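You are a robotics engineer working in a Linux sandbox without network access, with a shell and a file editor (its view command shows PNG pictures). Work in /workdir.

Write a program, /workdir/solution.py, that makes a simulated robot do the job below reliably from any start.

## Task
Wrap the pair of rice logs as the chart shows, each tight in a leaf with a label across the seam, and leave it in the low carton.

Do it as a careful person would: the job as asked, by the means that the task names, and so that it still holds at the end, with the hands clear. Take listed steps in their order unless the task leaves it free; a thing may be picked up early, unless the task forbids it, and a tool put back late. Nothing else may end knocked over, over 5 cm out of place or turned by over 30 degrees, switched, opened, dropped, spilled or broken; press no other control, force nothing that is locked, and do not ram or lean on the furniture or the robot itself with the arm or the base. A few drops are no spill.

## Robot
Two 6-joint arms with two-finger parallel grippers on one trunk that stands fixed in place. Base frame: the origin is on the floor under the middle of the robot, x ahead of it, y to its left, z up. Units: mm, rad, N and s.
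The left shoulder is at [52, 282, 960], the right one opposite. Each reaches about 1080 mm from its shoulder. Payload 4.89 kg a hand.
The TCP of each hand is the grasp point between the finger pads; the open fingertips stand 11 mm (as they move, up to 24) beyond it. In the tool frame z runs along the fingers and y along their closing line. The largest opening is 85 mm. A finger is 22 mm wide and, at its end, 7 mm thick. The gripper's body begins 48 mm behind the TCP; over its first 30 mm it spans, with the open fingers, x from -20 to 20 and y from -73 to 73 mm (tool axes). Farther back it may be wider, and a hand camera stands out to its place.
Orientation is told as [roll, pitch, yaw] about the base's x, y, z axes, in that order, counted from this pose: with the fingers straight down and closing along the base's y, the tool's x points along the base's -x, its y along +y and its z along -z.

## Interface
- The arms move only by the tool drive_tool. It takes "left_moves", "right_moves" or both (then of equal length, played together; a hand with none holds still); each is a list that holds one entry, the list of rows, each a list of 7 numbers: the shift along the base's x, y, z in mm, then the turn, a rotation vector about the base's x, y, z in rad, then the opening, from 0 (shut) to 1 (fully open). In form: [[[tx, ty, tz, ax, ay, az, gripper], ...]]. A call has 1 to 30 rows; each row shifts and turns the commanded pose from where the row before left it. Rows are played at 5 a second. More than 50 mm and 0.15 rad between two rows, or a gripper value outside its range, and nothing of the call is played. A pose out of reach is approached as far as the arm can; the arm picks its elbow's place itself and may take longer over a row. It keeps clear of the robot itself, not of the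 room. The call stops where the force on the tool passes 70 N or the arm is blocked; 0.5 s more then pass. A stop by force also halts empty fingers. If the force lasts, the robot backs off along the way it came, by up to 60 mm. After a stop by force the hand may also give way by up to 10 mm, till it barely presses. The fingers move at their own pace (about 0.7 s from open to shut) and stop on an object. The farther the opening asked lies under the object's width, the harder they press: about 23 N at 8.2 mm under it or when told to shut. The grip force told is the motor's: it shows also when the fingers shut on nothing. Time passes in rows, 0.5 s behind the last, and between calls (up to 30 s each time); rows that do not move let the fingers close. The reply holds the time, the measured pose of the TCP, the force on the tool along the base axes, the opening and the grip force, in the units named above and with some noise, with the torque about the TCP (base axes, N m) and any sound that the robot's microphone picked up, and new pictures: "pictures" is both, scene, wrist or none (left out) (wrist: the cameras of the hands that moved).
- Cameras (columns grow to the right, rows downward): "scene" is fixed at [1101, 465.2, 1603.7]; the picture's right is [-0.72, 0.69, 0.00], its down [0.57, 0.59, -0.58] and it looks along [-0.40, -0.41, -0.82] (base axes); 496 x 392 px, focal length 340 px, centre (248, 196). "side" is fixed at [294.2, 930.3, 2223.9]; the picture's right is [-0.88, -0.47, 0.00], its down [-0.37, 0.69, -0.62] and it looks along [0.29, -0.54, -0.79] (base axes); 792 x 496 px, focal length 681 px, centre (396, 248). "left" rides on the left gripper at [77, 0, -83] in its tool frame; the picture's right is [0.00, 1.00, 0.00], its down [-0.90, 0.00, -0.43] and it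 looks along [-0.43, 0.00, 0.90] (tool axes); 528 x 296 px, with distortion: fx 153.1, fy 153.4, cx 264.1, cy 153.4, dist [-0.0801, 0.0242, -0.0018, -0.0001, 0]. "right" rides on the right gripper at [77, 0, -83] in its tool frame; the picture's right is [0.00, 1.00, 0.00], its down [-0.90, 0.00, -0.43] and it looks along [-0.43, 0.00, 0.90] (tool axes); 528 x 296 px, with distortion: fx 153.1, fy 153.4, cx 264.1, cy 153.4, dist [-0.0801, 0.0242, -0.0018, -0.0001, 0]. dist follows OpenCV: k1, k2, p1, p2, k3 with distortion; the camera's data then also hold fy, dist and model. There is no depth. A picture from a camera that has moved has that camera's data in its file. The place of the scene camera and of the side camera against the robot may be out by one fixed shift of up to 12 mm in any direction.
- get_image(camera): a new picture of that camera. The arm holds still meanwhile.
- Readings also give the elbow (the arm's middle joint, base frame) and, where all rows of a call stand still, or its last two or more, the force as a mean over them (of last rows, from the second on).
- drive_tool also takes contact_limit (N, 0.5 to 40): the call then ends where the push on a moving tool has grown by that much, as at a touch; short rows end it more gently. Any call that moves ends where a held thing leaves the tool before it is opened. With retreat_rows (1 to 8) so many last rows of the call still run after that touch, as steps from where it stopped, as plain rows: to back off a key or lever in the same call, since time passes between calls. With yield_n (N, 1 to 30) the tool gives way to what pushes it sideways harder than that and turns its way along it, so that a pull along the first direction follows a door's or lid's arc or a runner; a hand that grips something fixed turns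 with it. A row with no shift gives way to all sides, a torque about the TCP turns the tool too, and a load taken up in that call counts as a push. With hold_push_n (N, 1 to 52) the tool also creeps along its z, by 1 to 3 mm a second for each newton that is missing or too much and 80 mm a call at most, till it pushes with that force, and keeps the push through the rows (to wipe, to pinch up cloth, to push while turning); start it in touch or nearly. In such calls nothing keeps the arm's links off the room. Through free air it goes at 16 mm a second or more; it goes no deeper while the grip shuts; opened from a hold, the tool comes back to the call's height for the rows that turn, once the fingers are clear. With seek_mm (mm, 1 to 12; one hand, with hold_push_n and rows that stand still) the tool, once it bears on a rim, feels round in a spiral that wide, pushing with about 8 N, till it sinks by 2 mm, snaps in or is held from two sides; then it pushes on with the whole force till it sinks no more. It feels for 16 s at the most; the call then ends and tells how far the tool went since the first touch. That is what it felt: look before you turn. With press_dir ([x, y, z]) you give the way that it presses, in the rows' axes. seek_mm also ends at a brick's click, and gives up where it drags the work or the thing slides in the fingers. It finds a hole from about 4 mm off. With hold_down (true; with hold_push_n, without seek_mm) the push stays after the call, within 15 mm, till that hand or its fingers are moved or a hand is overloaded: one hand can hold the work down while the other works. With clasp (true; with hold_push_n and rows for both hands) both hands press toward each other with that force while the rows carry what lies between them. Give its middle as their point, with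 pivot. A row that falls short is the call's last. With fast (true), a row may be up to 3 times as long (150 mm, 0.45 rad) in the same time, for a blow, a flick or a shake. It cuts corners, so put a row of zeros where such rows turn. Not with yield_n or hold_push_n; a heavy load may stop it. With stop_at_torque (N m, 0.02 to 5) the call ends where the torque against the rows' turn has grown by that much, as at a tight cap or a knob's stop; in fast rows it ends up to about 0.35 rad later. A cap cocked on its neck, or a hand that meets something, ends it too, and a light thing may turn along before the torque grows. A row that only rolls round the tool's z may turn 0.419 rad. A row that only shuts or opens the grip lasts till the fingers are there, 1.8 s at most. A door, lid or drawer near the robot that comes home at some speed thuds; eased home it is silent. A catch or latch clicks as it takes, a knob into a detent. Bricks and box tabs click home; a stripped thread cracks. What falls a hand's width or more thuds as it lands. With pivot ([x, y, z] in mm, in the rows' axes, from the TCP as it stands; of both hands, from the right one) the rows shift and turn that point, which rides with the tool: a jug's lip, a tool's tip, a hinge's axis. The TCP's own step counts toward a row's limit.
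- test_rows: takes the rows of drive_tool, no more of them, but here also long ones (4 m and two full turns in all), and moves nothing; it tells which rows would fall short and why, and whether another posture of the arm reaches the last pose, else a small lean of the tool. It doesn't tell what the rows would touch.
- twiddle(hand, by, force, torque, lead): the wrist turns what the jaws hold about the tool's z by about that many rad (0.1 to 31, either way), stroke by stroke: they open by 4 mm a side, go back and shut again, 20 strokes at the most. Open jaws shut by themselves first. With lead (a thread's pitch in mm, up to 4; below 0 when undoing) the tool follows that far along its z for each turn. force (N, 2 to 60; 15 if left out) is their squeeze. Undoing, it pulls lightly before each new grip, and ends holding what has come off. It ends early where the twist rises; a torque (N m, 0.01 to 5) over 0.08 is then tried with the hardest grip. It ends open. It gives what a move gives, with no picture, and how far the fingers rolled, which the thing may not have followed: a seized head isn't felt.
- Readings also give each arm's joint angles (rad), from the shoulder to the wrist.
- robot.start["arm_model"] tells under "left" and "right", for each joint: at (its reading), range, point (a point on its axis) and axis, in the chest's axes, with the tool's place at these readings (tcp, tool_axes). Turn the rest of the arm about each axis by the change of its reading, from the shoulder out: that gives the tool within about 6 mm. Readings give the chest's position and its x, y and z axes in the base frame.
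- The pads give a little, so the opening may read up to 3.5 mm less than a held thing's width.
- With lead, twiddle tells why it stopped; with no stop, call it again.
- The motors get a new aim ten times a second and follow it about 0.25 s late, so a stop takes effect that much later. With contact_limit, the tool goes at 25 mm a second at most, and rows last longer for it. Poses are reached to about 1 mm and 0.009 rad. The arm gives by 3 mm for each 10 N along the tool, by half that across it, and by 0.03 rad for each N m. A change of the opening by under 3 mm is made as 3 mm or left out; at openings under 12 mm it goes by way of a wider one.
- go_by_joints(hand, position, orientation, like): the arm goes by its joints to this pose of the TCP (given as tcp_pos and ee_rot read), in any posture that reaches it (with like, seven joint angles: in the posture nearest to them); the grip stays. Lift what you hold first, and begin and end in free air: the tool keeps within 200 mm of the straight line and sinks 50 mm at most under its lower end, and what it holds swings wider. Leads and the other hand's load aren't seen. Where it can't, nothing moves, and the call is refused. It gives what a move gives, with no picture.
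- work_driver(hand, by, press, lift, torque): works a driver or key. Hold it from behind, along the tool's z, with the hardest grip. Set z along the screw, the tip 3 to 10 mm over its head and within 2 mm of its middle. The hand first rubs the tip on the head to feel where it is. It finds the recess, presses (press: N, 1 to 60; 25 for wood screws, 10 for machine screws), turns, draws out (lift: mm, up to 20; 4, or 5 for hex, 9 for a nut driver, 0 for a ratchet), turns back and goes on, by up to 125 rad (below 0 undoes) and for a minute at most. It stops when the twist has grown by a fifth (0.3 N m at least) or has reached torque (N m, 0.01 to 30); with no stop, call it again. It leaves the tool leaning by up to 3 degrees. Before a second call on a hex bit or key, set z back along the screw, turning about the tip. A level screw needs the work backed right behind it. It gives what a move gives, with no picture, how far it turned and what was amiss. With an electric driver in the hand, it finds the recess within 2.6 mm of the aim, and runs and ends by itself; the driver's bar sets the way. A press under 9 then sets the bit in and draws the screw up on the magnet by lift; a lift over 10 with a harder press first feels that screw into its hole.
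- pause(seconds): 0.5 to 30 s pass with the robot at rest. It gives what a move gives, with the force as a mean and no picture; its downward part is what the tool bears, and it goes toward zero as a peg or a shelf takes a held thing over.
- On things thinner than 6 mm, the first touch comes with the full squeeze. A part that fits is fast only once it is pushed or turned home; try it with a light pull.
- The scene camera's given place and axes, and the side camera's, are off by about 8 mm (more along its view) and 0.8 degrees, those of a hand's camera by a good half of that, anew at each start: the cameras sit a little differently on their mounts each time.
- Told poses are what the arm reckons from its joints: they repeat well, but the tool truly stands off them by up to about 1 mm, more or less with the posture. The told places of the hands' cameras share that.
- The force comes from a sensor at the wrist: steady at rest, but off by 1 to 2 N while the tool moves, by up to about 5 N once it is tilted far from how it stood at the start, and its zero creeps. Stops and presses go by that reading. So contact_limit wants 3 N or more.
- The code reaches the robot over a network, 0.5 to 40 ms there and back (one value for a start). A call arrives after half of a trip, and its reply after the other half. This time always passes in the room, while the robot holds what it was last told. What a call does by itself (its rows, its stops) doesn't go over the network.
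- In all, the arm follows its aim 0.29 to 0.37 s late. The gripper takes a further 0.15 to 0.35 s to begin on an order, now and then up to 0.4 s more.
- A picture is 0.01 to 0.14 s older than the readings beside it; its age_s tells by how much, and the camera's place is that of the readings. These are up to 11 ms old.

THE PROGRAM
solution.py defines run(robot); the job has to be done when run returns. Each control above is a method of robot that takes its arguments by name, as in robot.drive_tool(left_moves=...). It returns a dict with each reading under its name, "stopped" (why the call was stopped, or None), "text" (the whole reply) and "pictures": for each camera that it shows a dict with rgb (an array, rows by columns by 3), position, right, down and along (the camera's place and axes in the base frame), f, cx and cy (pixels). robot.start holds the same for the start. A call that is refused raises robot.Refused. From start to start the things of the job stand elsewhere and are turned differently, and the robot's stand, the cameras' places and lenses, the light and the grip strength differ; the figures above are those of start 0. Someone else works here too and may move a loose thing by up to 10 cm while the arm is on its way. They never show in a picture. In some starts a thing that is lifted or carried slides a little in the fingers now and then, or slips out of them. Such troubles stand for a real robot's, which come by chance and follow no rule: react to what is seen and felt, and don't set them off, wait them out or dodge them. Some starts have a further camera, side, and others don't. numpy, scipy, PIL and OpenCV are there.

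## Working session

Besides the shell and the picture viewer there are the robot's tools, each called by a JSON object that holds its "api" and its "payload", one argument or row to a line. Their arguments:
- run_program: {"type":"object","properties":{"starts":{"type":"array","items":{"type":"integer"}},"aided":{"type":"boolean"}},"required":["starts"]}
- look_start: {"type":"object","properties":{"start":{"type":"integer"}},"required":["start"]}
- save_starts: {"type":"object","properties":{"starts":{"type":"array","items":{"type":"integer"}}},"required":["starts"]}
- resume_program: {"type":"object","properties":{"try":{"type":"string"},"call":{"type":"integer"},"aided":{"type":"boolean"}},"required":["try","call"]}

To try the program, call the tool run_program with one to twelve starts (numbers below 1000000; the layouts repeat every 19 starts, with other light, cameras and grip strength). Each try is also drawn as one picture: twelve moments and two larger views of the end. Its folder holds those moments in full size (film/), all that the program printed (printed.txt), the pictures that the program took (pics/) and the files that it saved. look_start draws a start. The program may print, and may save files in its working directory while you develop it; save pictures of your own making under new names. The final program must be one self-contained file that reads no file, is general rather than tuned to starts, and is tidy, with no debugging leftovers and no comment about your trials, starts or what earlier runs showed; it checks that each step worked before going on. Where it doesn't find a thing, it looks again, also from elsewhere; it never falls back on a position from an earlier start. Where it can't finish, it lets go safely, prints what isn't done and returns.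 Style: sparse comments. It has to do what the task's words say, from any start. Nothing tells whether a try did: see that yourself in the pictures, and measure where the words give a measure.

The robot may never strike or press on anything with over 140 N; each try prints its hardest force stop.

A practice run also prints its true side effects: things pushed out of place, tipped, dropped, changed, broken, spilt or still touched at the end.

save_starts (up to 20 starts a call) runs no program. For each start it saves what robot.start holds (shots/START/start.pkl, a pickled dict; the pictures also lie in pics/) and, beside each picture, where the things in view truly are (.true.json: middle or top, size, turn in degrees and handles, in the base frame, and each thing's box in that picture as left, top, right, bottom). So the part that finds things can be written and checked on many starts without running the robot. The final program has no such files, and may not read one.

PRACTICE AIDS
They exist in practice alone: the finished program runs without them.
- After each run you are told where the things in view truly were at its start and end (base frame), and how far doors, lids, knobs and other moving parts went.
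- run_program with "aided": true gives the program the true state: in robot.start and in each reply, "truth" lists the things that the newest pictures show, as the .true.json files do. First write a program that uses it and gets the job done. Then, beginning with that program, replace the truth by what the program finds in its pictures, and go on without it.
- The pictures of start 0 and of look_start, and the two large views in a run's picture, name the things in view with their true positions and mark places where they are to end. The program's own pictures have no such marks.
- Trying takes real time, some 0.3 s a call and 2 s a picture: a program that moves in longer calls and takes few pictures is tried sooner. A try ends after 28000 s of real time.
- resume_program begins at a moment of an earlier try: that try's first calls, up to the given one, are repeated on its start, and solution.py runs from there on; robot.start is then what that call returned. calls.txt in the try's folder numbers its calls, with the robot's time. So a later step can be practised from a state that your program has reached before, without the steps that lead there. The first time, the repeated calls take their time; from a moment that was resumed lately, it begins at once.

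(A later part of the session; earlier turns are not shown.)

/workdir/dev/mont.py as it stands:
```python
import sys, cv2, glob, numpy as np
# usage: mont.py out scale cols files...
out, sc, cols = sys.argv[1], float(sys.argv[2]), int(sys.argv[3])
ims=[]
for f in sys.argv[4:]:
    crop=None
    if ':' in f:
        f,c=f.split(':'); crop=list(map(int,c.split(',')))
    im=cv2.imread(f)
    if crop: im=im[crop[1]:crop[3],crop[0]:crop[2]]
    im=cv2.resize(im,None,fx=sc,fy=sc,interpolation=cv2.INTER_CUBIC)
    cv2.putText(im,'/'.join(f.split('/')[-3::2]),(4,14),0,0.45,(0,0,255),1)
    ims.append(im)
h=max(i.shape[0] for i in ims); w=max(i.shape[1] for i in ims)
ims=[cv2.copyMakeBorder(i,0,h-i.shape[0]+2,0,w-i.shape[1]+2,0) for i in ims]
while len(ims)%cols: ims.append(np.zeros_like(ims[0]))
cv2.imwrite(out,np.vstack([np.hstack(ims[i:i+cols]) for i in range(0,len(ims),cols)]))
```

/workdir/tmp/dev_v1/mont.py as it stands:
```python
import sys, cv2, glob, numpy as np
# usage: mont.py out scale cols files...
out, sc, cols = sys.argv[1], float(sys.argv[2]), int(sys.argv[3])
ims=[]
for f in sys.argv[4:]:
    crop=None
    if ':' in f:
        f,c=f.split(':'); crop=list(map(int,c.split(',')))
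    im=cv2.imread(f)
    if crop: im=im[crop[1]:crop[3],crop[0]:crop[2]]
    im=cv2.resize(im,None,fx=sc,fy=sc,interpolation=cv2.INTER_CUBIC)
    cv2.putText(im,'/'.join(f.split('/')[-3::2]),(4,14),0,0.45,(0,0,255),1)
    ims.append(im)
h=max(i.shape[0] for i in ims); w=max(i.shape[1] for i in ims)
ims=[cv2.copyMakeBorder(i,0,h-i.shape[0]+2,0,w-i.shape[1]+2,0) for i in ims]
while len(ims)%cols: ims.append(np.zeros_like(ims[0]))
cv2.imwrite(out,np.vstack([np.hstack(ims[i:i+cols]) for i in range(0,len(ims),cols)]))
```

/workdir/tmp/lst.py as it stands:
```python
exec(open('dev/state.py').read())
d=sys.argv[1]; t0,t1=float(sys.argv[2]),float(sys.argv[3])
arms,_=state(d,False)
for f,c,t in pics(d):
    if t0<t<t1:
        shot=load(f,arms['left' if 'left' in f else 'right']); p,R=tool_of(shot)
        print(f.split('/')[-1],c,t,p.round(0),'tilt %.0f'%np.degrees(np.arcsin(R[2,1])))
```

View /workdir/runs/095_start448/film.png

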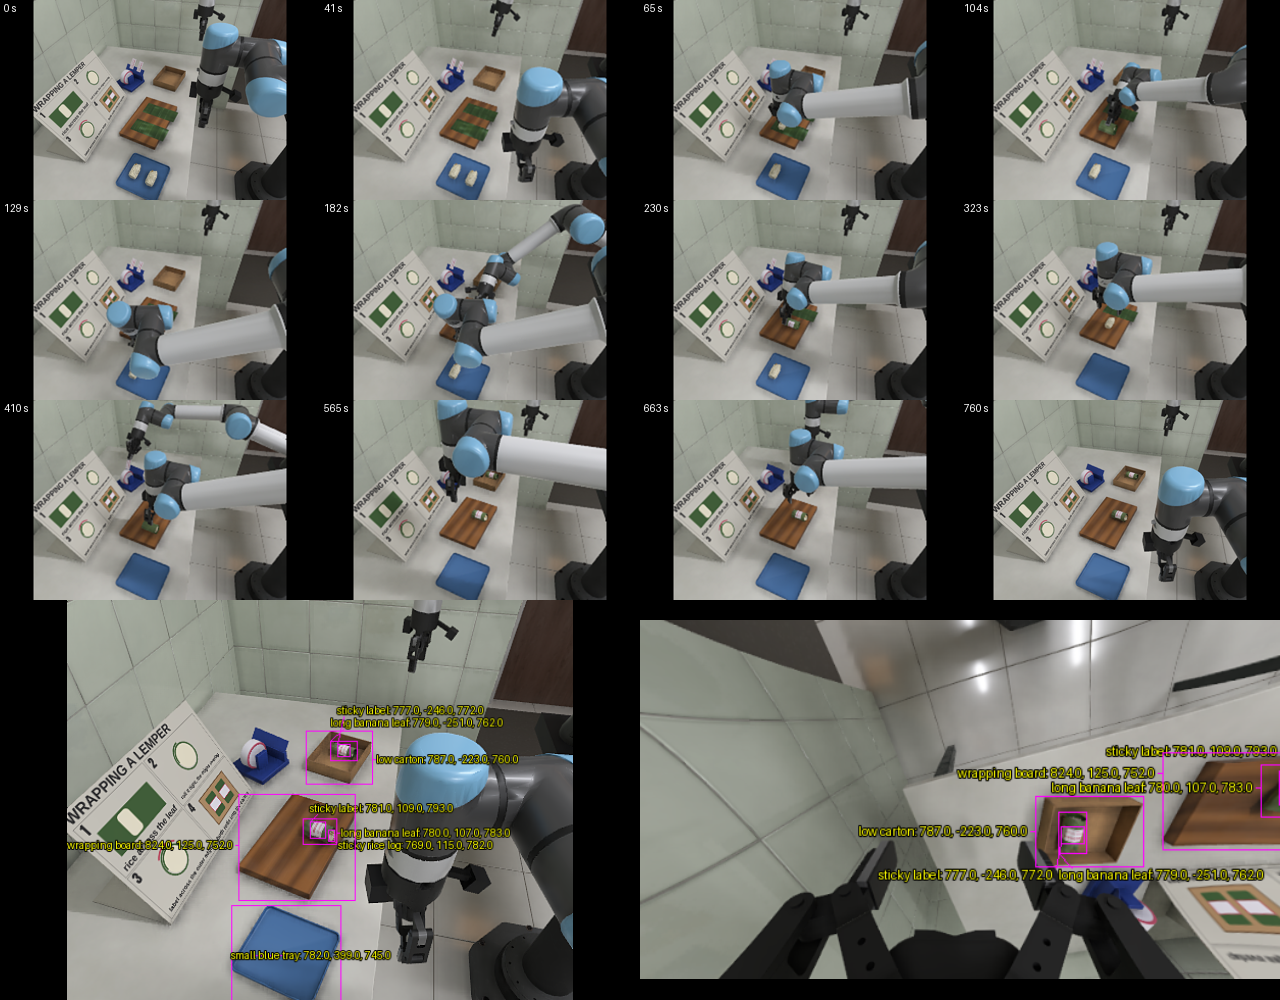

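```bash
cd /workdir && cat dev/vis.py
```

```text
# ---------------------------------------------------------------- seeing

ON_BOARD, ON_TABLE = Frame((0, 0, BOARD_Z), 0), Frame((0, 0, TABLE_Z), 0)

# How far a hand camera may sit off its told place, mm and degrees.
MOUNT_SPREAD = np.array([8.0, 8.0, 8.0, 1.0, 1.0, 1.0])

# Linear mixes of red, green and blue that fall off at a thing's edge.
LEAFY, RICY, BLUISH, BROWNISH = (-1, 1, -0.2), (1, 0, 0), (-1, 0, 0.8), (0.8, 0, -1)


class Shot:
    """A hand camera's picture, balanced so that the table is white."""

    def __init__(self, arm, picture):
        self.arm = arm
        self.position = np.array(picture['position'], float)
        self.axes = Rot.from_matrix(np.column_stack([picture[k] for k in ('right', 'down', 'along')])).as_matrix()
        self.focal = np.array([picture['f'], picture.get('fy', picture['f'])])
        self.centre = np.array([picture['cx'], picture['cy']]) - 0.5
        self.dist = np.array(picture.get('dist', np.zeros(5)), float)
        rgb = picture['rgb'].astype(np.float32)
        pale = rgb[rgb.min(2) > 0.72 * rgb.max(2)]
        balanced = rgb / np.median(pale[pale[:, 1] >= np.percentile(pale[:, 1], 70)], 0)
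        # A clipped channel would tint what is white.
        self.rgb = np.where(rgb >= 250, balanced.max(2, keepdims=True), balanced)

    def camera(self, mount=None):
        mount = self.arm.mount if mount is None else mount
        return self.position + self.axes @ mount[:3], self.axes @ Rot.from_rotvec(mount[3:], degrees=True).as_matrix()

    def project(self, points, mount=None):
        eye, axes = self.camera(mount)
        c = (points - eye) @ axes
        x, y = np.moveaxis(np.clip(c[..., :2] / np.maximum(c[..., 2:], 1e-3), -4, 4), -1, 0)
        k1, k2, p1, p2, k3 = self.dist
        r2 = x * x + y * y
        gain = 1 + r2 * (k1 + r2 * (k2 + r2 * k3))
        bent = (x * gain + 2 * p1 * x * y + p2 * (r2 + 2 * x * x), y * gain + 2 * p2 * x * y + p1 * (r2 + 2 * y * y))
        return np.stack(bent, -1) * self.focal + self.centre

    def sample(self, pixels):
        """Colours at a two-dimensional array of pixels; NaN outside the picture."""
        return cv2.remap(self.rgb, pixels.astype(np.float32), None, cv2.INTER_LINEAR, borderValue=(np.nan,) * 3)

    def colours(self, points):
        return self.sample(self.project(points))

    def plan(self, frame, a, b, h=0.0):
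        """The colours on a level plane at one cell a millimetre, indexed [a, b], and the cells' places."""
        cells = np.stack(np.meshgrid(np.arange(*a), np.arange(*b), [h], indexing='ij'), -1)[:, :, 0]
        return self.colours(frame.world(cells)), cells


def shares(rgb):
    return np.moveaxis(rgb / (rgb.sum(-1, keepdims=True) + 0.05), -1, 0)


def is_green(rgb):
    r, g, b = shares(rgb)
    return (g - r > 0.035) & (g - b > 0.035)


def is_blue(rgb):
    r, g, b = shares(rgb)
    return (b - r > 0.15) & (b > g)


def is_brown(rgb):
    r, g, b = shares(rgb)
    return (r - b > 0.14) & (r - g > 0.04) & (g > b)


def is_label(rgb):
    r, g, b = shares(rgb)
    return (g - r < 0.015) & (np.abs(r - b) < 0.055) & (rgb[..., 2] > 0.33) | (rgb[..., 2] > 0.8)


def patches(mask, cells, least, gap=3):
    """The cells of each connected patch of at least so many cells, largest first."""
    kernel = np.ones((gap, gap), np.uint8)
    mask = cv2.morphologyEx(cv2.morphologyEx(mask.astype(np.uint8), cv2.MORPH_CLOSE, kernel), cv2.MORPH_OPEN, kernel)
    _, ids, stats, _ = cv2.connectedComponentsWithStats(mask)
    order = 1 + np.argsort(-stats[1:, cv2.CC_STAT_AREA])
    return [cells[ids == i] for i in order if stats[i, cv2.CC_STAT_AREA] >= least]


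def rectangle(patch):
    """Middle, heading of the long side, length and width."""
    middle, (length, width), yaw = cv2.minAreaRect(patch[:, :2].astype(np.float32))
    if width > length:
        length, width, yaw = width, length, yaw + 90
    return np.array(middle), wrap(yaw, 180), length, width


def box(length, width, *heights):
    return np.array([(a * length / 2, b * width / 2, h) for h in heights for a in (-1, 1) for b in (-1, 1)])


def silhouette(shot, frame, corners):
    """The edges of a convex body's outline, in its own frame, with the inside on their left as the camera sees it."""
    eye, axes = shot.camera()
    c = (frame.world(corners) - eye) @ axes
    ring = corners[cv2.convexHull((c[:, :2] / c[:, 2:] * 1000).astype(np.float32), returnPoints=False)[::-1, 0]]
    return list(zip(ring, np.roll(ring, -1, 0)))


def search(shot, guess, marks, score, reach, turns):
    """The frame near the guess at whose marks the colours score best, and that score."""
    for step in (4, 1):
        shifts = np.stack(np.meshgrid(*[np.arange(-reach, reach + 1, step)] * 2, [0]), -1).reshape(-1, 3) @ guess.axes.T
        tries = []
        for turn in range(-turns, turns + 1, step):
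            turned = guess.moved(0, 0, turn)
            scores = score(shot.colours(turned.world(marks(turned)) + shifts[:, None]))
            tries.append((scores.max() - abs(turn) * 1e-4, Frame(guess.o + shifts[scores.argmax()], turned.yaw)))
        best, guess = max(tries, key=lambda pair: pair[0])
        reach = turns = 4
    return guess, best


def edge_points(shot, frame, edges, mix, span):
    """For points along the edges: the points, the nearby pixels where the mix falls off most, the normals."""
    points, ahead = [], []
    for start, end in edges:
        length = np.linalg.norm(end - start)
        for t in np.arange(2.0, length - 1.9, 2.5):
            points.append(start + (end - start) * t / length)
            ahead.append(start + (end - start) * (t + 1) / length)
    points = np.array(points)
    pixels = shot.project(frame.world(points))
    along = shot.project(frame.world(ahead)) - pixels
    normals = along[:, ::-1] * (-1, 1) / (np.linalg.norm(along, axis=1, keepdims=True) + 1e-9)
    offsets = np.arange(-span - 1.5, span + 1.6, 0.25)
    rgb = shot.sample(pixels[:, None] + offsets[:, None] * normals[:, None])
    profile = np.nan_to_num(rgb) @ np.array(mix, float)
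    fall = profile[:, :-8] - profile[:, 8:]
    peak = fall.max(1, keepdims=True)
    near = np.abs(np.arange(fall.shape[1]) - fall.argmax(1)[:, None]) <= 6
    weight = np.maximum(fall - 0.5 * peak, 0) * near + 1e-9
    found = pixels + normals * (weight @ offsets[4:-4] / weight.sum(1))[:, None]
    good = np.isfinite(rgb).all((1, 2)) & (peak[:, 0] > 0.05)
    return points[good], found[good], normals[good], len(points)


def align(shots, frames, outline, mix, spans=(6, 3, 2), calibrate=False):
    """Fits the frames, and if asked the camera's mount, to the edges. Also tells the share of edge that fits."""
    arm = shots[0].arm
    for span in spans:
        seen = [(shot, i, *edge_points(shot, frame, outline(shot, frame), mix, span))
                for shot in shots for i, frame in enumerate(frames)]
        count = 3 * len(frames)

        def misses(x):
            mount = x[count + 1:] if calibrate else None
            moved = [frame.moved(*x[3 * i:3 * i + 3]) for i, frame in enumerate(frames)]
            out = [((shot.project(moved[i].world(points), mount) - found) * normals).sum(1) + x[count]
                   for shot, i, points, found, normals, _ in seen]
            priors = [x[:count] / 20, x[count:count + 1], x[count + 1:] / MOUNT_SPREAD[:len(x) - count - 1]]
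            return np.concatenate(out + priors)

        x = np.r_[np.zeros(count + 1), arm.mount if calibrate else []]
        x = least_squares(misses, x, loss='cauchy', f_scale=span / 4).x
        fitting = np.sum(np.abs(misses(x)[:-len(x)]) < 1.2) / sum(s[-1] for s in seen)
        frames = [frame.moved(*x[3 * i:3 * i + 3]) for i, frame in enumerate(frames)]
        if calibrate:
            arm.mount = x[count + 1:]
    return frames, fitting


def leaf_outline(shot, frame):
    return silhouette(shot, frame, box(LEAF_LENGTH, LEAF_WIDTH, 0.5))


def spot_leaves(shot, logs=()):
    """Open leaves, each by its middle, from left to right. Logs or glare may hide parts of them."""
    rgb, cells = shot.plan(ON_BOARD, (600, 1050), (-350, 500))
    green, leaves = is_green(rgb), []
    hidden = [(np.abs(log.local(cells)[..., :2]) < (40, 15)).all(-1) for log in logs if abs(log.o[2] - BOARD_Z) < 5]
    for mask, gap in ((np.any([green, *hidden], 0), 5), (green, 5), (green, 25)):
        for patch in patches(mask, np.dstack([cells, green]), 5500, gap):
            middle, yaw, length, width = rectangle(patch[patch[:, 3] > 0])
            leaf = Frame((*middle, BOARD_Z), yaw)
            whole = abs(length - LEAF_LENGTH) < 30 and abs(width - LEAF_WIDTH) < 15
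            if whole and all(leaf.distance(other) > 40 for other in leaves):
                leaves.append(leaf)
    return sorted(leaves, key=lambda leaf: -leaf.o[1])


def is_rice(rgb):
    r, g, b = shares(rgb)
    return (r - b > 0.018) & (g - b > 0.012) & (np.abs(r - g) < 0.03) & (rgb[..., 0] > 0.3)


def prism(radius, length, height, sides=16):
    """A roll that lies across its frame, its axis at the given height."""
    turns = np.arange(0.5, sides) * 360 / sides
    return np.array([(radius * sin(t), b, height + radius * cos(t)) for t in turns for b in (-length / 2, length / 2)])


def log_outline(shot, frame):
    return silhouette(shot, frame, prism(17.3, LOG_LENGTH - 4, LOG_WIDTH / 2, 8))


def spot_logs(shot, frame, a, b):
    """Bare logs within bounds in the frame, each by a frame on its support whose u runs across it."""
    rgb, cells = shot.plan(frame, a, b, LOG_WIDTH / 2 + 2)
    logs = []
    for patch in patches(is_rice(cv2.GaussianBlur(rgb, (0, 0), 1.2)), cells, 650, 5):
        middle, _, length, width = rectangle(patch)
        if 38 < length < 90 and 18 < width < 55:
            yaw = heading(np.linalg.eigh(np.cov(patch[:, :2].T))[1][:, 0])
            logs.append(Frame(frame.at(*middle), wrap(frame.yaw + yaw, 180)))
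        elif 2600 < len(patch) < 7000 and length < 140:
            logs.append(one_of_two(shot, Frame(frame.at(*middle), 0)))
    return [log for log in logs if stands_out(shot, log)]


def one_of_two(shot, guess):
    """One of two logs that lie close together."""
    def marks(frame):
        return np.vstack([spread(silhouette(shot, frame, prism(17 + grow, LOG_LENGTH - 4 + 2 * grow, LOG_WIDTH / 2, 8)), 40)
                          for grow in (-4, 4)])

    def score(rgb):
        pale = ~(is_blue(rgb) | is_green(rgb) | is_brown(rgb))
        return 2 * pale[:, :40].mean(1) - pale[:, 40:].mean(1)

    return search(shot, guess, marks, score, 36, 88)[0]


def stands_out(shot, log):
    """Whether the log is pale on something coloured, or else clearly yellower than the bare table round it."""
    inside, around = shot.colours(log.world([spread(silhouette(shot, log, prism(radius, length, LOG_WIDTH / 2, 8)), 40)
                                             for radius, length in ((8, 34), (25, LOG_LENGTH + 16))]))
    if np.mean(is_blue(around) | is_green(around) | is_brown(around)) > 0.5:
        return is_rice(inside).mean() > 0.5
    yellow = [np.median(shares(rgb)[1] - shares(rgb)[2]) for rgb in (inside, around)]
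    return is_rice(inside).mean() > 0.75 and is_rice(around).mean() < 0.15 and yellow[0] > yellow[1] + 0.02


def on_board(board, points, margin=0.0):
    return (np.abs(board.local(points)[..., :2]) < np.array(BOARD) / 2 - margin).all(-1)


def supported(shot, board, thing):
    """Slides a log or roll along the line of sight until it lies on the board, or else as low as the tray."""
    eye, middle = shot.camera()[0], thing.at(0, 0, ROLL_RADIUS)
    for z in (BOARD_Z, TRAY_Z):
        place = eye + (middle - eye) * (z + ROLL_RADIUS - eye[2]) / (middle[2] - eye[2]) - ROLL_RADIUS * UP
        if on_board(board, place):
            break
    return Frame(place, thing.yaw)


def spot_board(shot, guess):
    (board,), fitting = align([shot], [guess], lambda shot, frame: silhouette(shot, frame, box(*BOARD, 0, TABLE_Z - BOARD_Z)),
                              BROWNISH, (12, 6, 3, 2))
    spot_board.fit = fitting
    return board if fitting > 0.5 else None


def carton_outline(shot, frame):
    return silhouette(shot, frame, box(*CARTON[:2], 0, CARTON[2]))


def spot_carton(shot, board):
    """The carton, by a frame on the table whose u runs along it."""
    rgb, cells = shot.plan(ON_TABLE, (560, 1000), (-560, 200), CARTON[2] - 5)
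    for patch in patches(is_brown(rgb) & ~on_board(board, cells, -15), cells, 14000, 9):
        middle, yaw, length, width = rectangle(patch)
        if abs(length - CARTON[0]) < 35 and abs(width - CARTON[1]) < 35:
            fits = [align([shot], [Frame((*middle, TABLE_Z), yaw + turn)], carton_outline, BROWNISH, (9, 5, 2))
                    for turn in (0, 90)]
            (carton,), fitting = max(fits, key=lambda fit: fit[1])
            spot_carton.fit = [f[1] for f in fits]
            if fitting > 0.5:
                return carton


def on_plate(s, b):
    """A point so far down the labels' slope, in the holder's frame, whose origin is under the labels' tops."""
    return np.array([s * cos(LABEL_SLOPE), b, LABEL_TOP - s * sin(LABEL_SLOPE)])


def holder_outline(places):
    ring = [(75, PLATE_HALF), (PLATE_EDGE, PLATE_HALF)]
    for b in places:
        near, far = b + LABEL_WIDTH / 2, b - LABEL_WIDTH / 2
        ring += [(PLATE_EDGE, near), (LABEL_LENGTH, near), (LABEL_LENGTH, far), (PLATE_EDGE, far)]
    ring = [on_plate(*p) for p in ring + [(PLATE_EDGE, -PLATE_HALF), (75, -PLATE_HALF)]]
    return lambda shot, frame: list(zip(ring, ring[1:]))


def spot_blue(shot):
    """The label holder's rough place, from its dark blue."""
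    rgb, cells = shot.plan(ON_TABLE, (720, 1250), (-600, 150), 45)
    found = patches(is_blue(rgb) & (rgb[..., 1] < 0.56 * rgb[..., 2]), cells, 3000, 7)
    return Frame((*found[0].mean(0)[:2], TABLE_Z), 70).moved(-69, -35) if found else None


def spot_holder(shot, guess):
    """The holder's frame and the places on it that still have a label."""
    blue = [on_plate(s, b) for s in (45, 56, 71) for b in (-58, -48, -7, 7, 48, 58)]
    blue += [on_plate(71, b) for b in (-27, 27)] + [(a, 55, 10) for a in (70, 105, 140)] + [(143, 25, 10)]
    clear = [on_plate(s, b) for s in (20, 35) for b in (-58, -48, -7, 7, 48, 58)] + [on_plate(48, -71)]
    clear += [(a, 78, 5) for a in (90, 115, 140)] + [(168, b, 5) for b in (-20, 20, 50)]
    feet = np.array([[on_plate(s, b + off) for s in (46, 56) for off in (-9, 0, 9)] for b in LABEL_PLACES])

    def score(hits):
        bare = hits[:, -12:].reshape(-1, 2, 6).sum(2)
        body = hits[:, :len(blue)].sum(1) - hits[:, len(blue):-12].sum(1)
        return body - bare.min(1) - np.minimum(bare.max(1), 7 - bare.max(1))

    marks = np.vstack([blue, clear, *feet])
    holder, _ = search(shot, guess, lambda frame: marks, lambda rgb: score(is_blue(rgb)), 48, 48)
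    places = [b for b, n in zip(LABEL_PLACES, is_blue(shot.colours(holder.world(feet))).sum(1)) if n < 3]
    (holder,), fitting = align([shot], [holder], holder_outline(places), BLUISH, (4, 3, 2))
    return (holder, places) if fitting > 0.55 and places else None


def rear_outline(shot, frame, grow=0.0):
    """A roll's outline without its front, where the leaf's tail may lie."""
    edges = silhouette(shot, frame, prism(ROLL_RADIUS + grow, LEAF_WIDTH + 2 * grow, 17.8))
    return [(p, q) for p, q in edges if p[0] + q[0] < 1.2 * ROLL_RADIUS]


def roll_outline(shot, frame):
    return silhouette(shot, frame, prism(ROLL_RADIUS + 0.3, LEAF_WIDTH, 17.8))


def spread(edges, count):
    """So many points, evenly along the edges."""
    starts, ends = np.array(edges).swapaxes(0, 1)
    lengths = np.linalg.norm(ends - starts, axis=1)
    along = (np.arange(count) + 0.5) / count * lengths.sum()
    i = np.searchsorted(lengths.cumsum(), along)
    return ends[i] + (starts - ends)[i] * ((lengths.cumsum()[i] - along) / lengths[i])[:, None]


def spot_roll(shot, guess, reach=28, turns=16):
    """The roll near the guess, by a frame on its support whose u runs across it."""
    def marks(frame):
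        return np.vstack([spread(rear_outline(shot, frame, grow), 30) for grow in (-3.5, 3.5)])

    def score(rgb):
        green = is_green(rgb)
        return green[:, :30].mean(1) - green[:, 30:].mean(1)

    roll, best = search(shot, guess, marks, score, reach, turns)
    outline = rear_outline if tail_of(shot, roll) > 21 else roll_outline
    (roll,), fitting = align([shot], [roll], outline, LEAFY, (5, 3, 2))
    spot_roll.fit = best, fitting
    return roll if best > 0.55 and best + fitting > 1.0 else None


def spot_loose_roll(shot, board, packed):
    """A roll anywhere in view, other than the packed ones."""
    rgb, cells = shot.plan(ON_BOARD, (520, 975), (-560, 650), 8)
    green = is_green(rgb)
    for other in packed:
        green &= (np.abs(other.local(ON_BOARD.world(cells))[..., :2]) > (27, 48)).any(-1)
    for patch in patches(green, cells, 400, 5):
        if rectangle(patch)[2] < 115:
            guess = supported(shot, board, Frame((*patch.mean(0)[:2], BOARD_Z - 10), -90))
            roll = spot_roll(shot, guess, 32, 88)
            if roll and all(roll.distance(other) > 32 for other in packed):
                return roll


def tail_of(shot, roll):
    """How far the leaf reaches ahead of the roll's middle."""
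    rgb = shot.plan(roll, (12, 90), (-29, -17))[0]
    return 12 + np.argmax(np.r_[0, np.cumsum(np.mean(rgb[..., 1] > rgb[..., 0], 1) - 0.5)])


def label_turn(shot, roll):
    """How many degrees the label's middle has gone past the roll's top; 180 if no label shows."""
    a, _, h = roll.local(shot.camera()[0])
    turns = np.arange(-57, 58, 3) + round(heading((h - ROLL_RADIUS, a)))
    across = (-27, -23, 23, 27, *range(-8, 9, 2))
    ring = [[(ROLL_RADIUS * sin(t), b, ROLL_RADIUS * (1 + cos(t))) for b in across] for t in turns]
    blue = shot.colours(roll.world(ring))[..., 2]
    pale = np.median(blue[:, 4:], 1) > 1.6 * np.median(blue[:, :4], 1)
    middles = np.arange(-180, 180)
    covered = np.abs(wrap(turns - middles[:, None])) < LABEL_ARC / 2
    best = np.argmax((covered == pale).sum(1) - np.abs(middles) / 1000)
    return middles[best] if covered[best].sum() >= 3 else 180


def label_outline(shot, frame):
    ring = np.array([(25, 14, 1.5), (0, 14, 0.3), (0, -14, 0.3), (25, -14, 1.5)], float)
    return list(zip(ring, ring[1:]))


def spot_label(shot, guess):
    """The free end of the label that lies on the board near the guess."""
    marks = np.array([(a, b, 0.5) for a in (3, 12, 22) for b in (-11, 0, 11)]
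                     + [(-3, b, 0) for b in (-10, 0, 10)] + [(a, b, 0) for a in (3, 12, 22) for b in (-17, 17)])

    def score(rgb):
        pale = is_label(rgb)
        return pale[:, :9].mean(1) - pale[:, 9:].mean(1)

    label, best = search(shot, guess, lambda frame: marks, score, 16, 20)
    (label,), fitting = align([shot], [label], label_outline, (0, 0, 1), (4, 3, 2))
    spot_label.fit = best, fitting
    return label if best > 0.7 and fitting > 0.5 else None


def arch_of(shot, fold):
    """How high the leaf stands over the folded log, from its rim on the side away from the camera."""
    rim = [[(a, LEAF_WIDTH / 2, LOG_WIDTH + h) for a in (-4, 0, 4)] for h in np.arange(-6, 18, 0.5)]
    return np.argmax(np.r_[0, np.cumsum(is_green(shot.colours(fold.world(rim))).any(1) - 0.5)]) / 2 - 6
```

```bash
cd /workdir && python3 tmp/lst.py runs/095_start448 360 600; awk '$2>455 && $2<545' runs/095_start448/calls.txt | cut -c1-150 | head -90
```

```text
252_left.png 214 383.6 [777. 144. 847.] tilt 0
262_left.png 223 396.6 [785. 173. 848.] tilt 0
265_right.png 226 400.9 [ 997. -132.  897.] tilt 3
275_left.png 235 420.4 [785. 173. 847.] tilt -0
293_left.png 252 452.4 [769. 115. 845.] tilt 16
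302_left.png 260 464.1 [765. 103. 845.] tilt 16
311_left.png 269 477.2 [764.  99. 845.] tilt 16
320_left.png 277 490.0 [767. 107. 845.] tilt 16
328_left.png 285 502.0 [760.  83. 845.] tilt 16
337_left.png 293 514.1 [759.  81. 844.] tilt 16
345_left.png 301 525.8 [767.  77. 845.] tilt 16
347_left.png 303 528.3 [783. 114. 894.] tilt 0
356_left.png 311 541.3 [758.  81. 845.] tilt 16
364_left.png 319 554.1 [759.  82. 845.] tilt 16
366_left.png 321 556.2 [784. 112. 894.] tilt 0
368_left.png 323 559.2 [762. 122. 892.] tilt -7
375_left.png 329 565.3 [ 830.  237. 1035.] tilt -0
377_left.png 331 567.7 [ 830.  234. 1074.] tilt 0
379_left.png 333 571.2 [ 778.  249. 1070.] tilt -7
382_right.png 336 576.0 [ 789. -221.  939.] tilt -0
384_left.png 338 579.3 [757.  73. 845.] tilt 16
386_left.png 340 581.5 [784. 104. 894.] tilt -0
388_left.png 342 584.5 [762. 113. 893.] tilt -7
395_left.png 349 593.5 [ 829.  235. 1035.] tilt -0
398_left.png 351 595.7 [ 830.  236. 1074.] tilt 0
400_left.png 353 599.1 [ 778.  248. 1070.] tilt -7
254 456.8 s drive_tool
255 458.0 s drive_tool
256 460.1 s drive_tool
257 461.3 s drive_tool
258 462.6 s drive_tool
259 464.0 s drive_tool
260 464.1 s get_image
261 466.2 s drive_tool
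262 468.6 s drive_tool
263 469.8 s drive_tool
264 472.1 s drive_tool
265 473.0 s drive_tool
266 474.3 s drive_tool
267 475.5 s drive_tool
268 477.2 s drive_tool
269 477.2 s get_image
270 479.4 s drive_tool
271 482.5 s drive_tool
272 483.9 s drive_tool
273 485.2 s drive_tool
274 486.6 s drive_tool
275 487.9 s drive_tool
276 489.9 s drive_tool
277 490.0 s get_image
278 492.1 s drive_tool
279 494.4 s drive_tool
280 495.6 s drive_tool
281 497.8 s drive_tool
282 499.0 s drive_tool
283 500.3 s drive_tool
284 502.0 s drive_tool
285 502.0 s get_image
286 504.2 s drive_tool
287 506.4 s drive_tool
288 507.7 s drive_tool
289 509.9 s drive_tool
290 511.1 s drive_tool
291 512.4 s drive_tool
292 514.0 s drive_tool
293 514.1 s get_image
294 516.0 s drive_tool
295 518.3 s drive_tool
296 519.7 s drive_tool
297 521.0 s drive_tool
298 522.4 s drive_tool
299 523.7 s drive_tool
300 525.7 s drive_tool
301 525.8 s get_image
302 528.3 s drive_tool
303 528.3 s get_image
304 530.5 s drive_tool
305 532.8 s drive_tool
306 534.6 s drive_tool
307 536.8 s drive_tool
308 538.5 s drive_tool
309 539.7 s drive_tool
310 541.2 s drive_tool
311 541.3 s get_image
312 543.4 s drive_tool
```

```bash
cd /workdir && P=runs/095_start448/pics; ls $P | grep png | tr '\n' ' '; python3 tmp/lst.py runs/095_start448 250 385; python3 dev/mont.py tmp/m.png 1.5 4 $(for n in 252 262 275 293 302 311 320 328 337 345 347 356 364 366 375 384; do echo $P/${n}_left.png:150,50,380,220; done)
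```

```text
000_left.png 000_right.png 000_scene.png 000_side.png 003_left.png 006_left.png 008_left.png 011_left.png 015_right.png 018_right.png 020_right.png 023_right.png 025_right.png 028_right.png 031_right.png 035_left.png 038_left.png 052_left.png 062_left.png 075_left.png 085_left.png 096_left.png 100_right.png 111_left.png 131_left.png 140_left.png 150_left.png 159_left.png 166_left.png 174_left.png 183_left.png 185_left.png 189_right.png 195_right.png 202_right.png 205_left.png 207_left.png 219_left.png 222_left.png 233_left.png 242_left.png 252_left.png 262_left.png 265_right.png 275_left.png 293_left.png 302_left.png 311_left.png 320_left.png 328_left.png 337_left.png 345_left.png 347_left.png 356_left.png 364_left.png 366_left.png 368_left.png 375_left.png 377_left.png 379_left.png 382_right.png 384_left.png 386_left.png 388_left.png 395_left.png 398_left.png 400_left.png 403_right.png 405_left.png 407_left.png 409_left.png 416_left.png 418_left.png 420_left.png 424_right.png 426_left.png 428_left.png 430_left.png 437_left.png 439_left.png 441_left.png 444_right.png 446_left.png 449_left.png 451_left.png 458_left.png 460_left.png 462_left.png 465_right.png 467_left.png 469_left.png 471_left.png 479_left.png 481_left.png 483_left.png 486_right.png 488_left.png 490_left.png 492_left.png 499_left.png 501_left.png 504_left.png 507_right.png 509_left.png 511_left.png 513_left.png 174_left.png 143 255.2 [782. 132. 845.] tilt 16
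183_left.png 151 266.9 [781. 133. 844.] tilt 16
185_left.png 153 268.5 [778. 104. 833.] tilt 40
189_right.png 156 275.7 [771. 136. 848.] tilt -0
195_right.png 162 284.6 [ 777. -247.  832.] tilt -0
202_right.png 168 293.5 [ 762. -264.  851.] tilt 0
205_left.png 171 299.0 [ 829.  237. 1035.] tilt 0
207_left.png 173 303.3 [817. 392. 849.] tilt -0
219_left.png 184 319.6 [ 830.  235. 1035.] tilt 0
222_left.png 186 323.2 [816. 162. 870.] tilt 0
233_left.png 197 338.6 [806.  67. 865.] tilt -0
242_left.png 205 359.4 [814.  65. 801.] tilt -0
252_left.png 214 383.6 [777. 144. 847.] tilt 0
```

View /workdir/tmp/m.png

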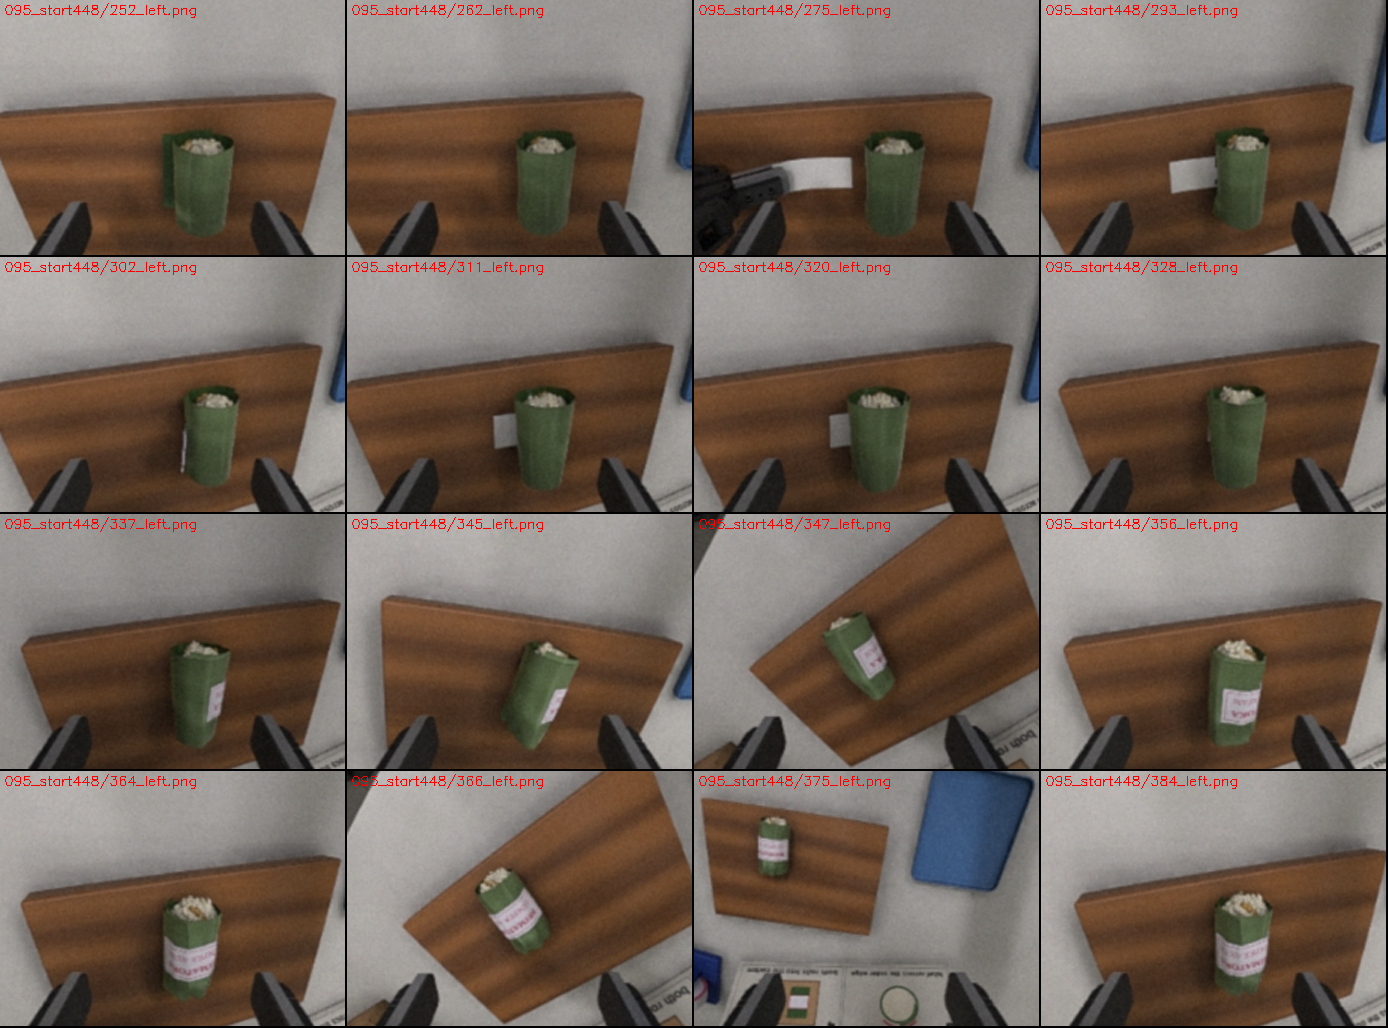

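```bash
cd /workdir && python3 tmp/lst.py runs/095_start452 330 720
```

```text
222_left.png 187 330.2 [ 748. -107.  851.] tilt 0
225_left.png 189 334.0 [ 812.  340. 1035.] tilt 0
227_left.png 191 337.7 [819. 500. 849.] tilt -0
239_left.png 202 356.0 [834. 171. 865.] tilt 0
248_left.png 210 377.3 [843. 171. 802.] tilt 0
255_left.png 217 386.9 [ 813.  341. 1036.] tilt -0
257_left.png 219 389.2 [836. 171. 865.] tilt 0
266_left.png 227 409.2 [843. 172. 801.] tilt 0
276_left.png 236 433.6 [785. 237. 847.] tilt 0
286_left.png 245 449.0 [787. 268. 847.] tilt -0
289_right.png 248 453.3 [938. -51. 900.] tilt 2
300_left.png 258 474.7 [786. 271. 847.] tilt 0
318_left.png 275 508.9 [781. 212. 843.] tilt 16
327_left.png 283 521.6 [785. 197. 844.] tilt 16
335_left.png 291 533.8 [784. 185. 845.] tilt 16
343_left.png 299 546.4 [784. 173. 844.] tilt 16
352_left.png 307 559.3 [784. 172. 845.] tilt 16
354_left.png 309 561.7 [801. 210. 895.] tilt -0
356_left.png 311 564.8 [779. 216. 893.] tilt -7
362_left.png 317 570.9 [ 812.  340. 1035.] tilt 0
364_left.png 319 573.6 [784. 145. 847.] tilt 0
376_left.png 330 589.7 [785. 204. 845.] tilt 16
378_left.png 332 591.3 [786. 182. 832.] tilt 40
384_left.png 338 601.5 [758. -31. 833.] tilt -0
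391_left.png 344 611.2 [746. -52. 852.] tilt 0
406_left.png 359 632.6 [ 812.  340. 1035.] tilt 0
408_left.png 361 635.0 [786. 222. 847.] tilt 0
410_left.png 363 636.5 [782. 204. 845.] tilt 16
412_left.png 365 638.1 [780. 181. 832.] tilt 40
420_left.png 372 648.7 [760. -31. 833.] tilt -0
426_left.png 378 657.5 [745. -51. 852.] tilt -0
442_left.png 393 678.7 [ 811.  341. 1034.] tilt -0
444_left.png 395 681.2 [785. 223. 848.] tilt -0
446_left.png 397 682.9 [782. 205. 845.] tilt 16
448_left.png 399 685.5 [781. 181. 831.] tilt 40
455_left.png 406 697.9 [759. -31. 833.] tilt 0
461_left.png 412 706.6 [745. -52. 851.] tilt 0
```

```bash
cd /workdir && python3 tmp/lst.py runs/095_start446 30 340
```

```text
020_right.png 16 32.7 [820. 181. 895.] tilt 3
023_right.png 18 35.9 [821. 156. 889.] tilt 18
025_right.png 20 39.4 [ 777. -248. 1045.] tilt 3
027_right.png 22 40.4 [ 778. -247. 1046.] tilt 3
031_right.png 25 43.5 [952. -74. 899.] tilt 2
034_right.png 28 45.4 [951. -66. 900.] tilt 3
038_left.png 31 51.4 [ 865.  308. 1034.] tilt -0
041_left.png 33 55.9 [748. 470. 850.] tilt -0
055_left.png 44 72.5 [869. 256. 865.] tilt 0
065_left.png 52 91.0 [878. 254. 801.] tilt 0
078_left.png 61 115.3 [831. 267. 847.] tilt 0
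089_left.png 70 129.8 [835. 296. 848.] tilt 0
093_right.png 73 134.2 [950. -64. 900.] tilt 2
104_left.png 82 153.9 [834. 296. 847.] tilt -0
125_left.png 99 190.6 [825. 238. 846.] tilt 16
134_left.png 107 205.2 [824. 225. 845.] tilt 16
143_left.png 115 217.2 [821. 213. 845.] tilt 16
153_left.png 124 230.8 [820. 209. 845.] tilt 16
162_left.png 132 243.0 [819. 201. 846.] tilt 16
172_left.png 141 256.2 [822. 217. 845.] tilt 16
181_left.png 149 268.2 [819. 202. 844.] tilt 16
190_left.png 157 280.7 [819. 202. 845.] tilt 16
199_left.png 165 293.0 [819. 201. 845.] tilt 16
207_left.png 173 306.7 [819. 202. 845.] tilt 16
210_left.png 175 308.3 [811. 178. 833.] tilt 40
216_left.png 181 317.7 [749. -92. 832.] tilt -0
223_left.png 187 325.9 [ 730. -109.  851.] tilt -0
225_left.png 189 329.2 [ 866.  307. 1035.] tilt -0
227_left.png 191 332.3 [816. 453. 849.] tilt 0
```

```bash
cd /workdir && P=runs/095_start452/pics; python3 dev/mont.py tmp/m.png 1.5 4 $(for n in 266 276 286 300 318 327 335 343 352 356 364 376 378 391 410 426; do echo $P/${n}_left.png:150,50,380,220; done); P=runs/095_start446/pics; python3 dev/mont.py tmp/m2.png 1.5 4 $(for n in 065 078 089 104 125 134 143 153 162 172 181 190 199 207 210 223; do echo $P/${n}_left.png:150,50,380,220; done)
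```

```text
(no output)
```

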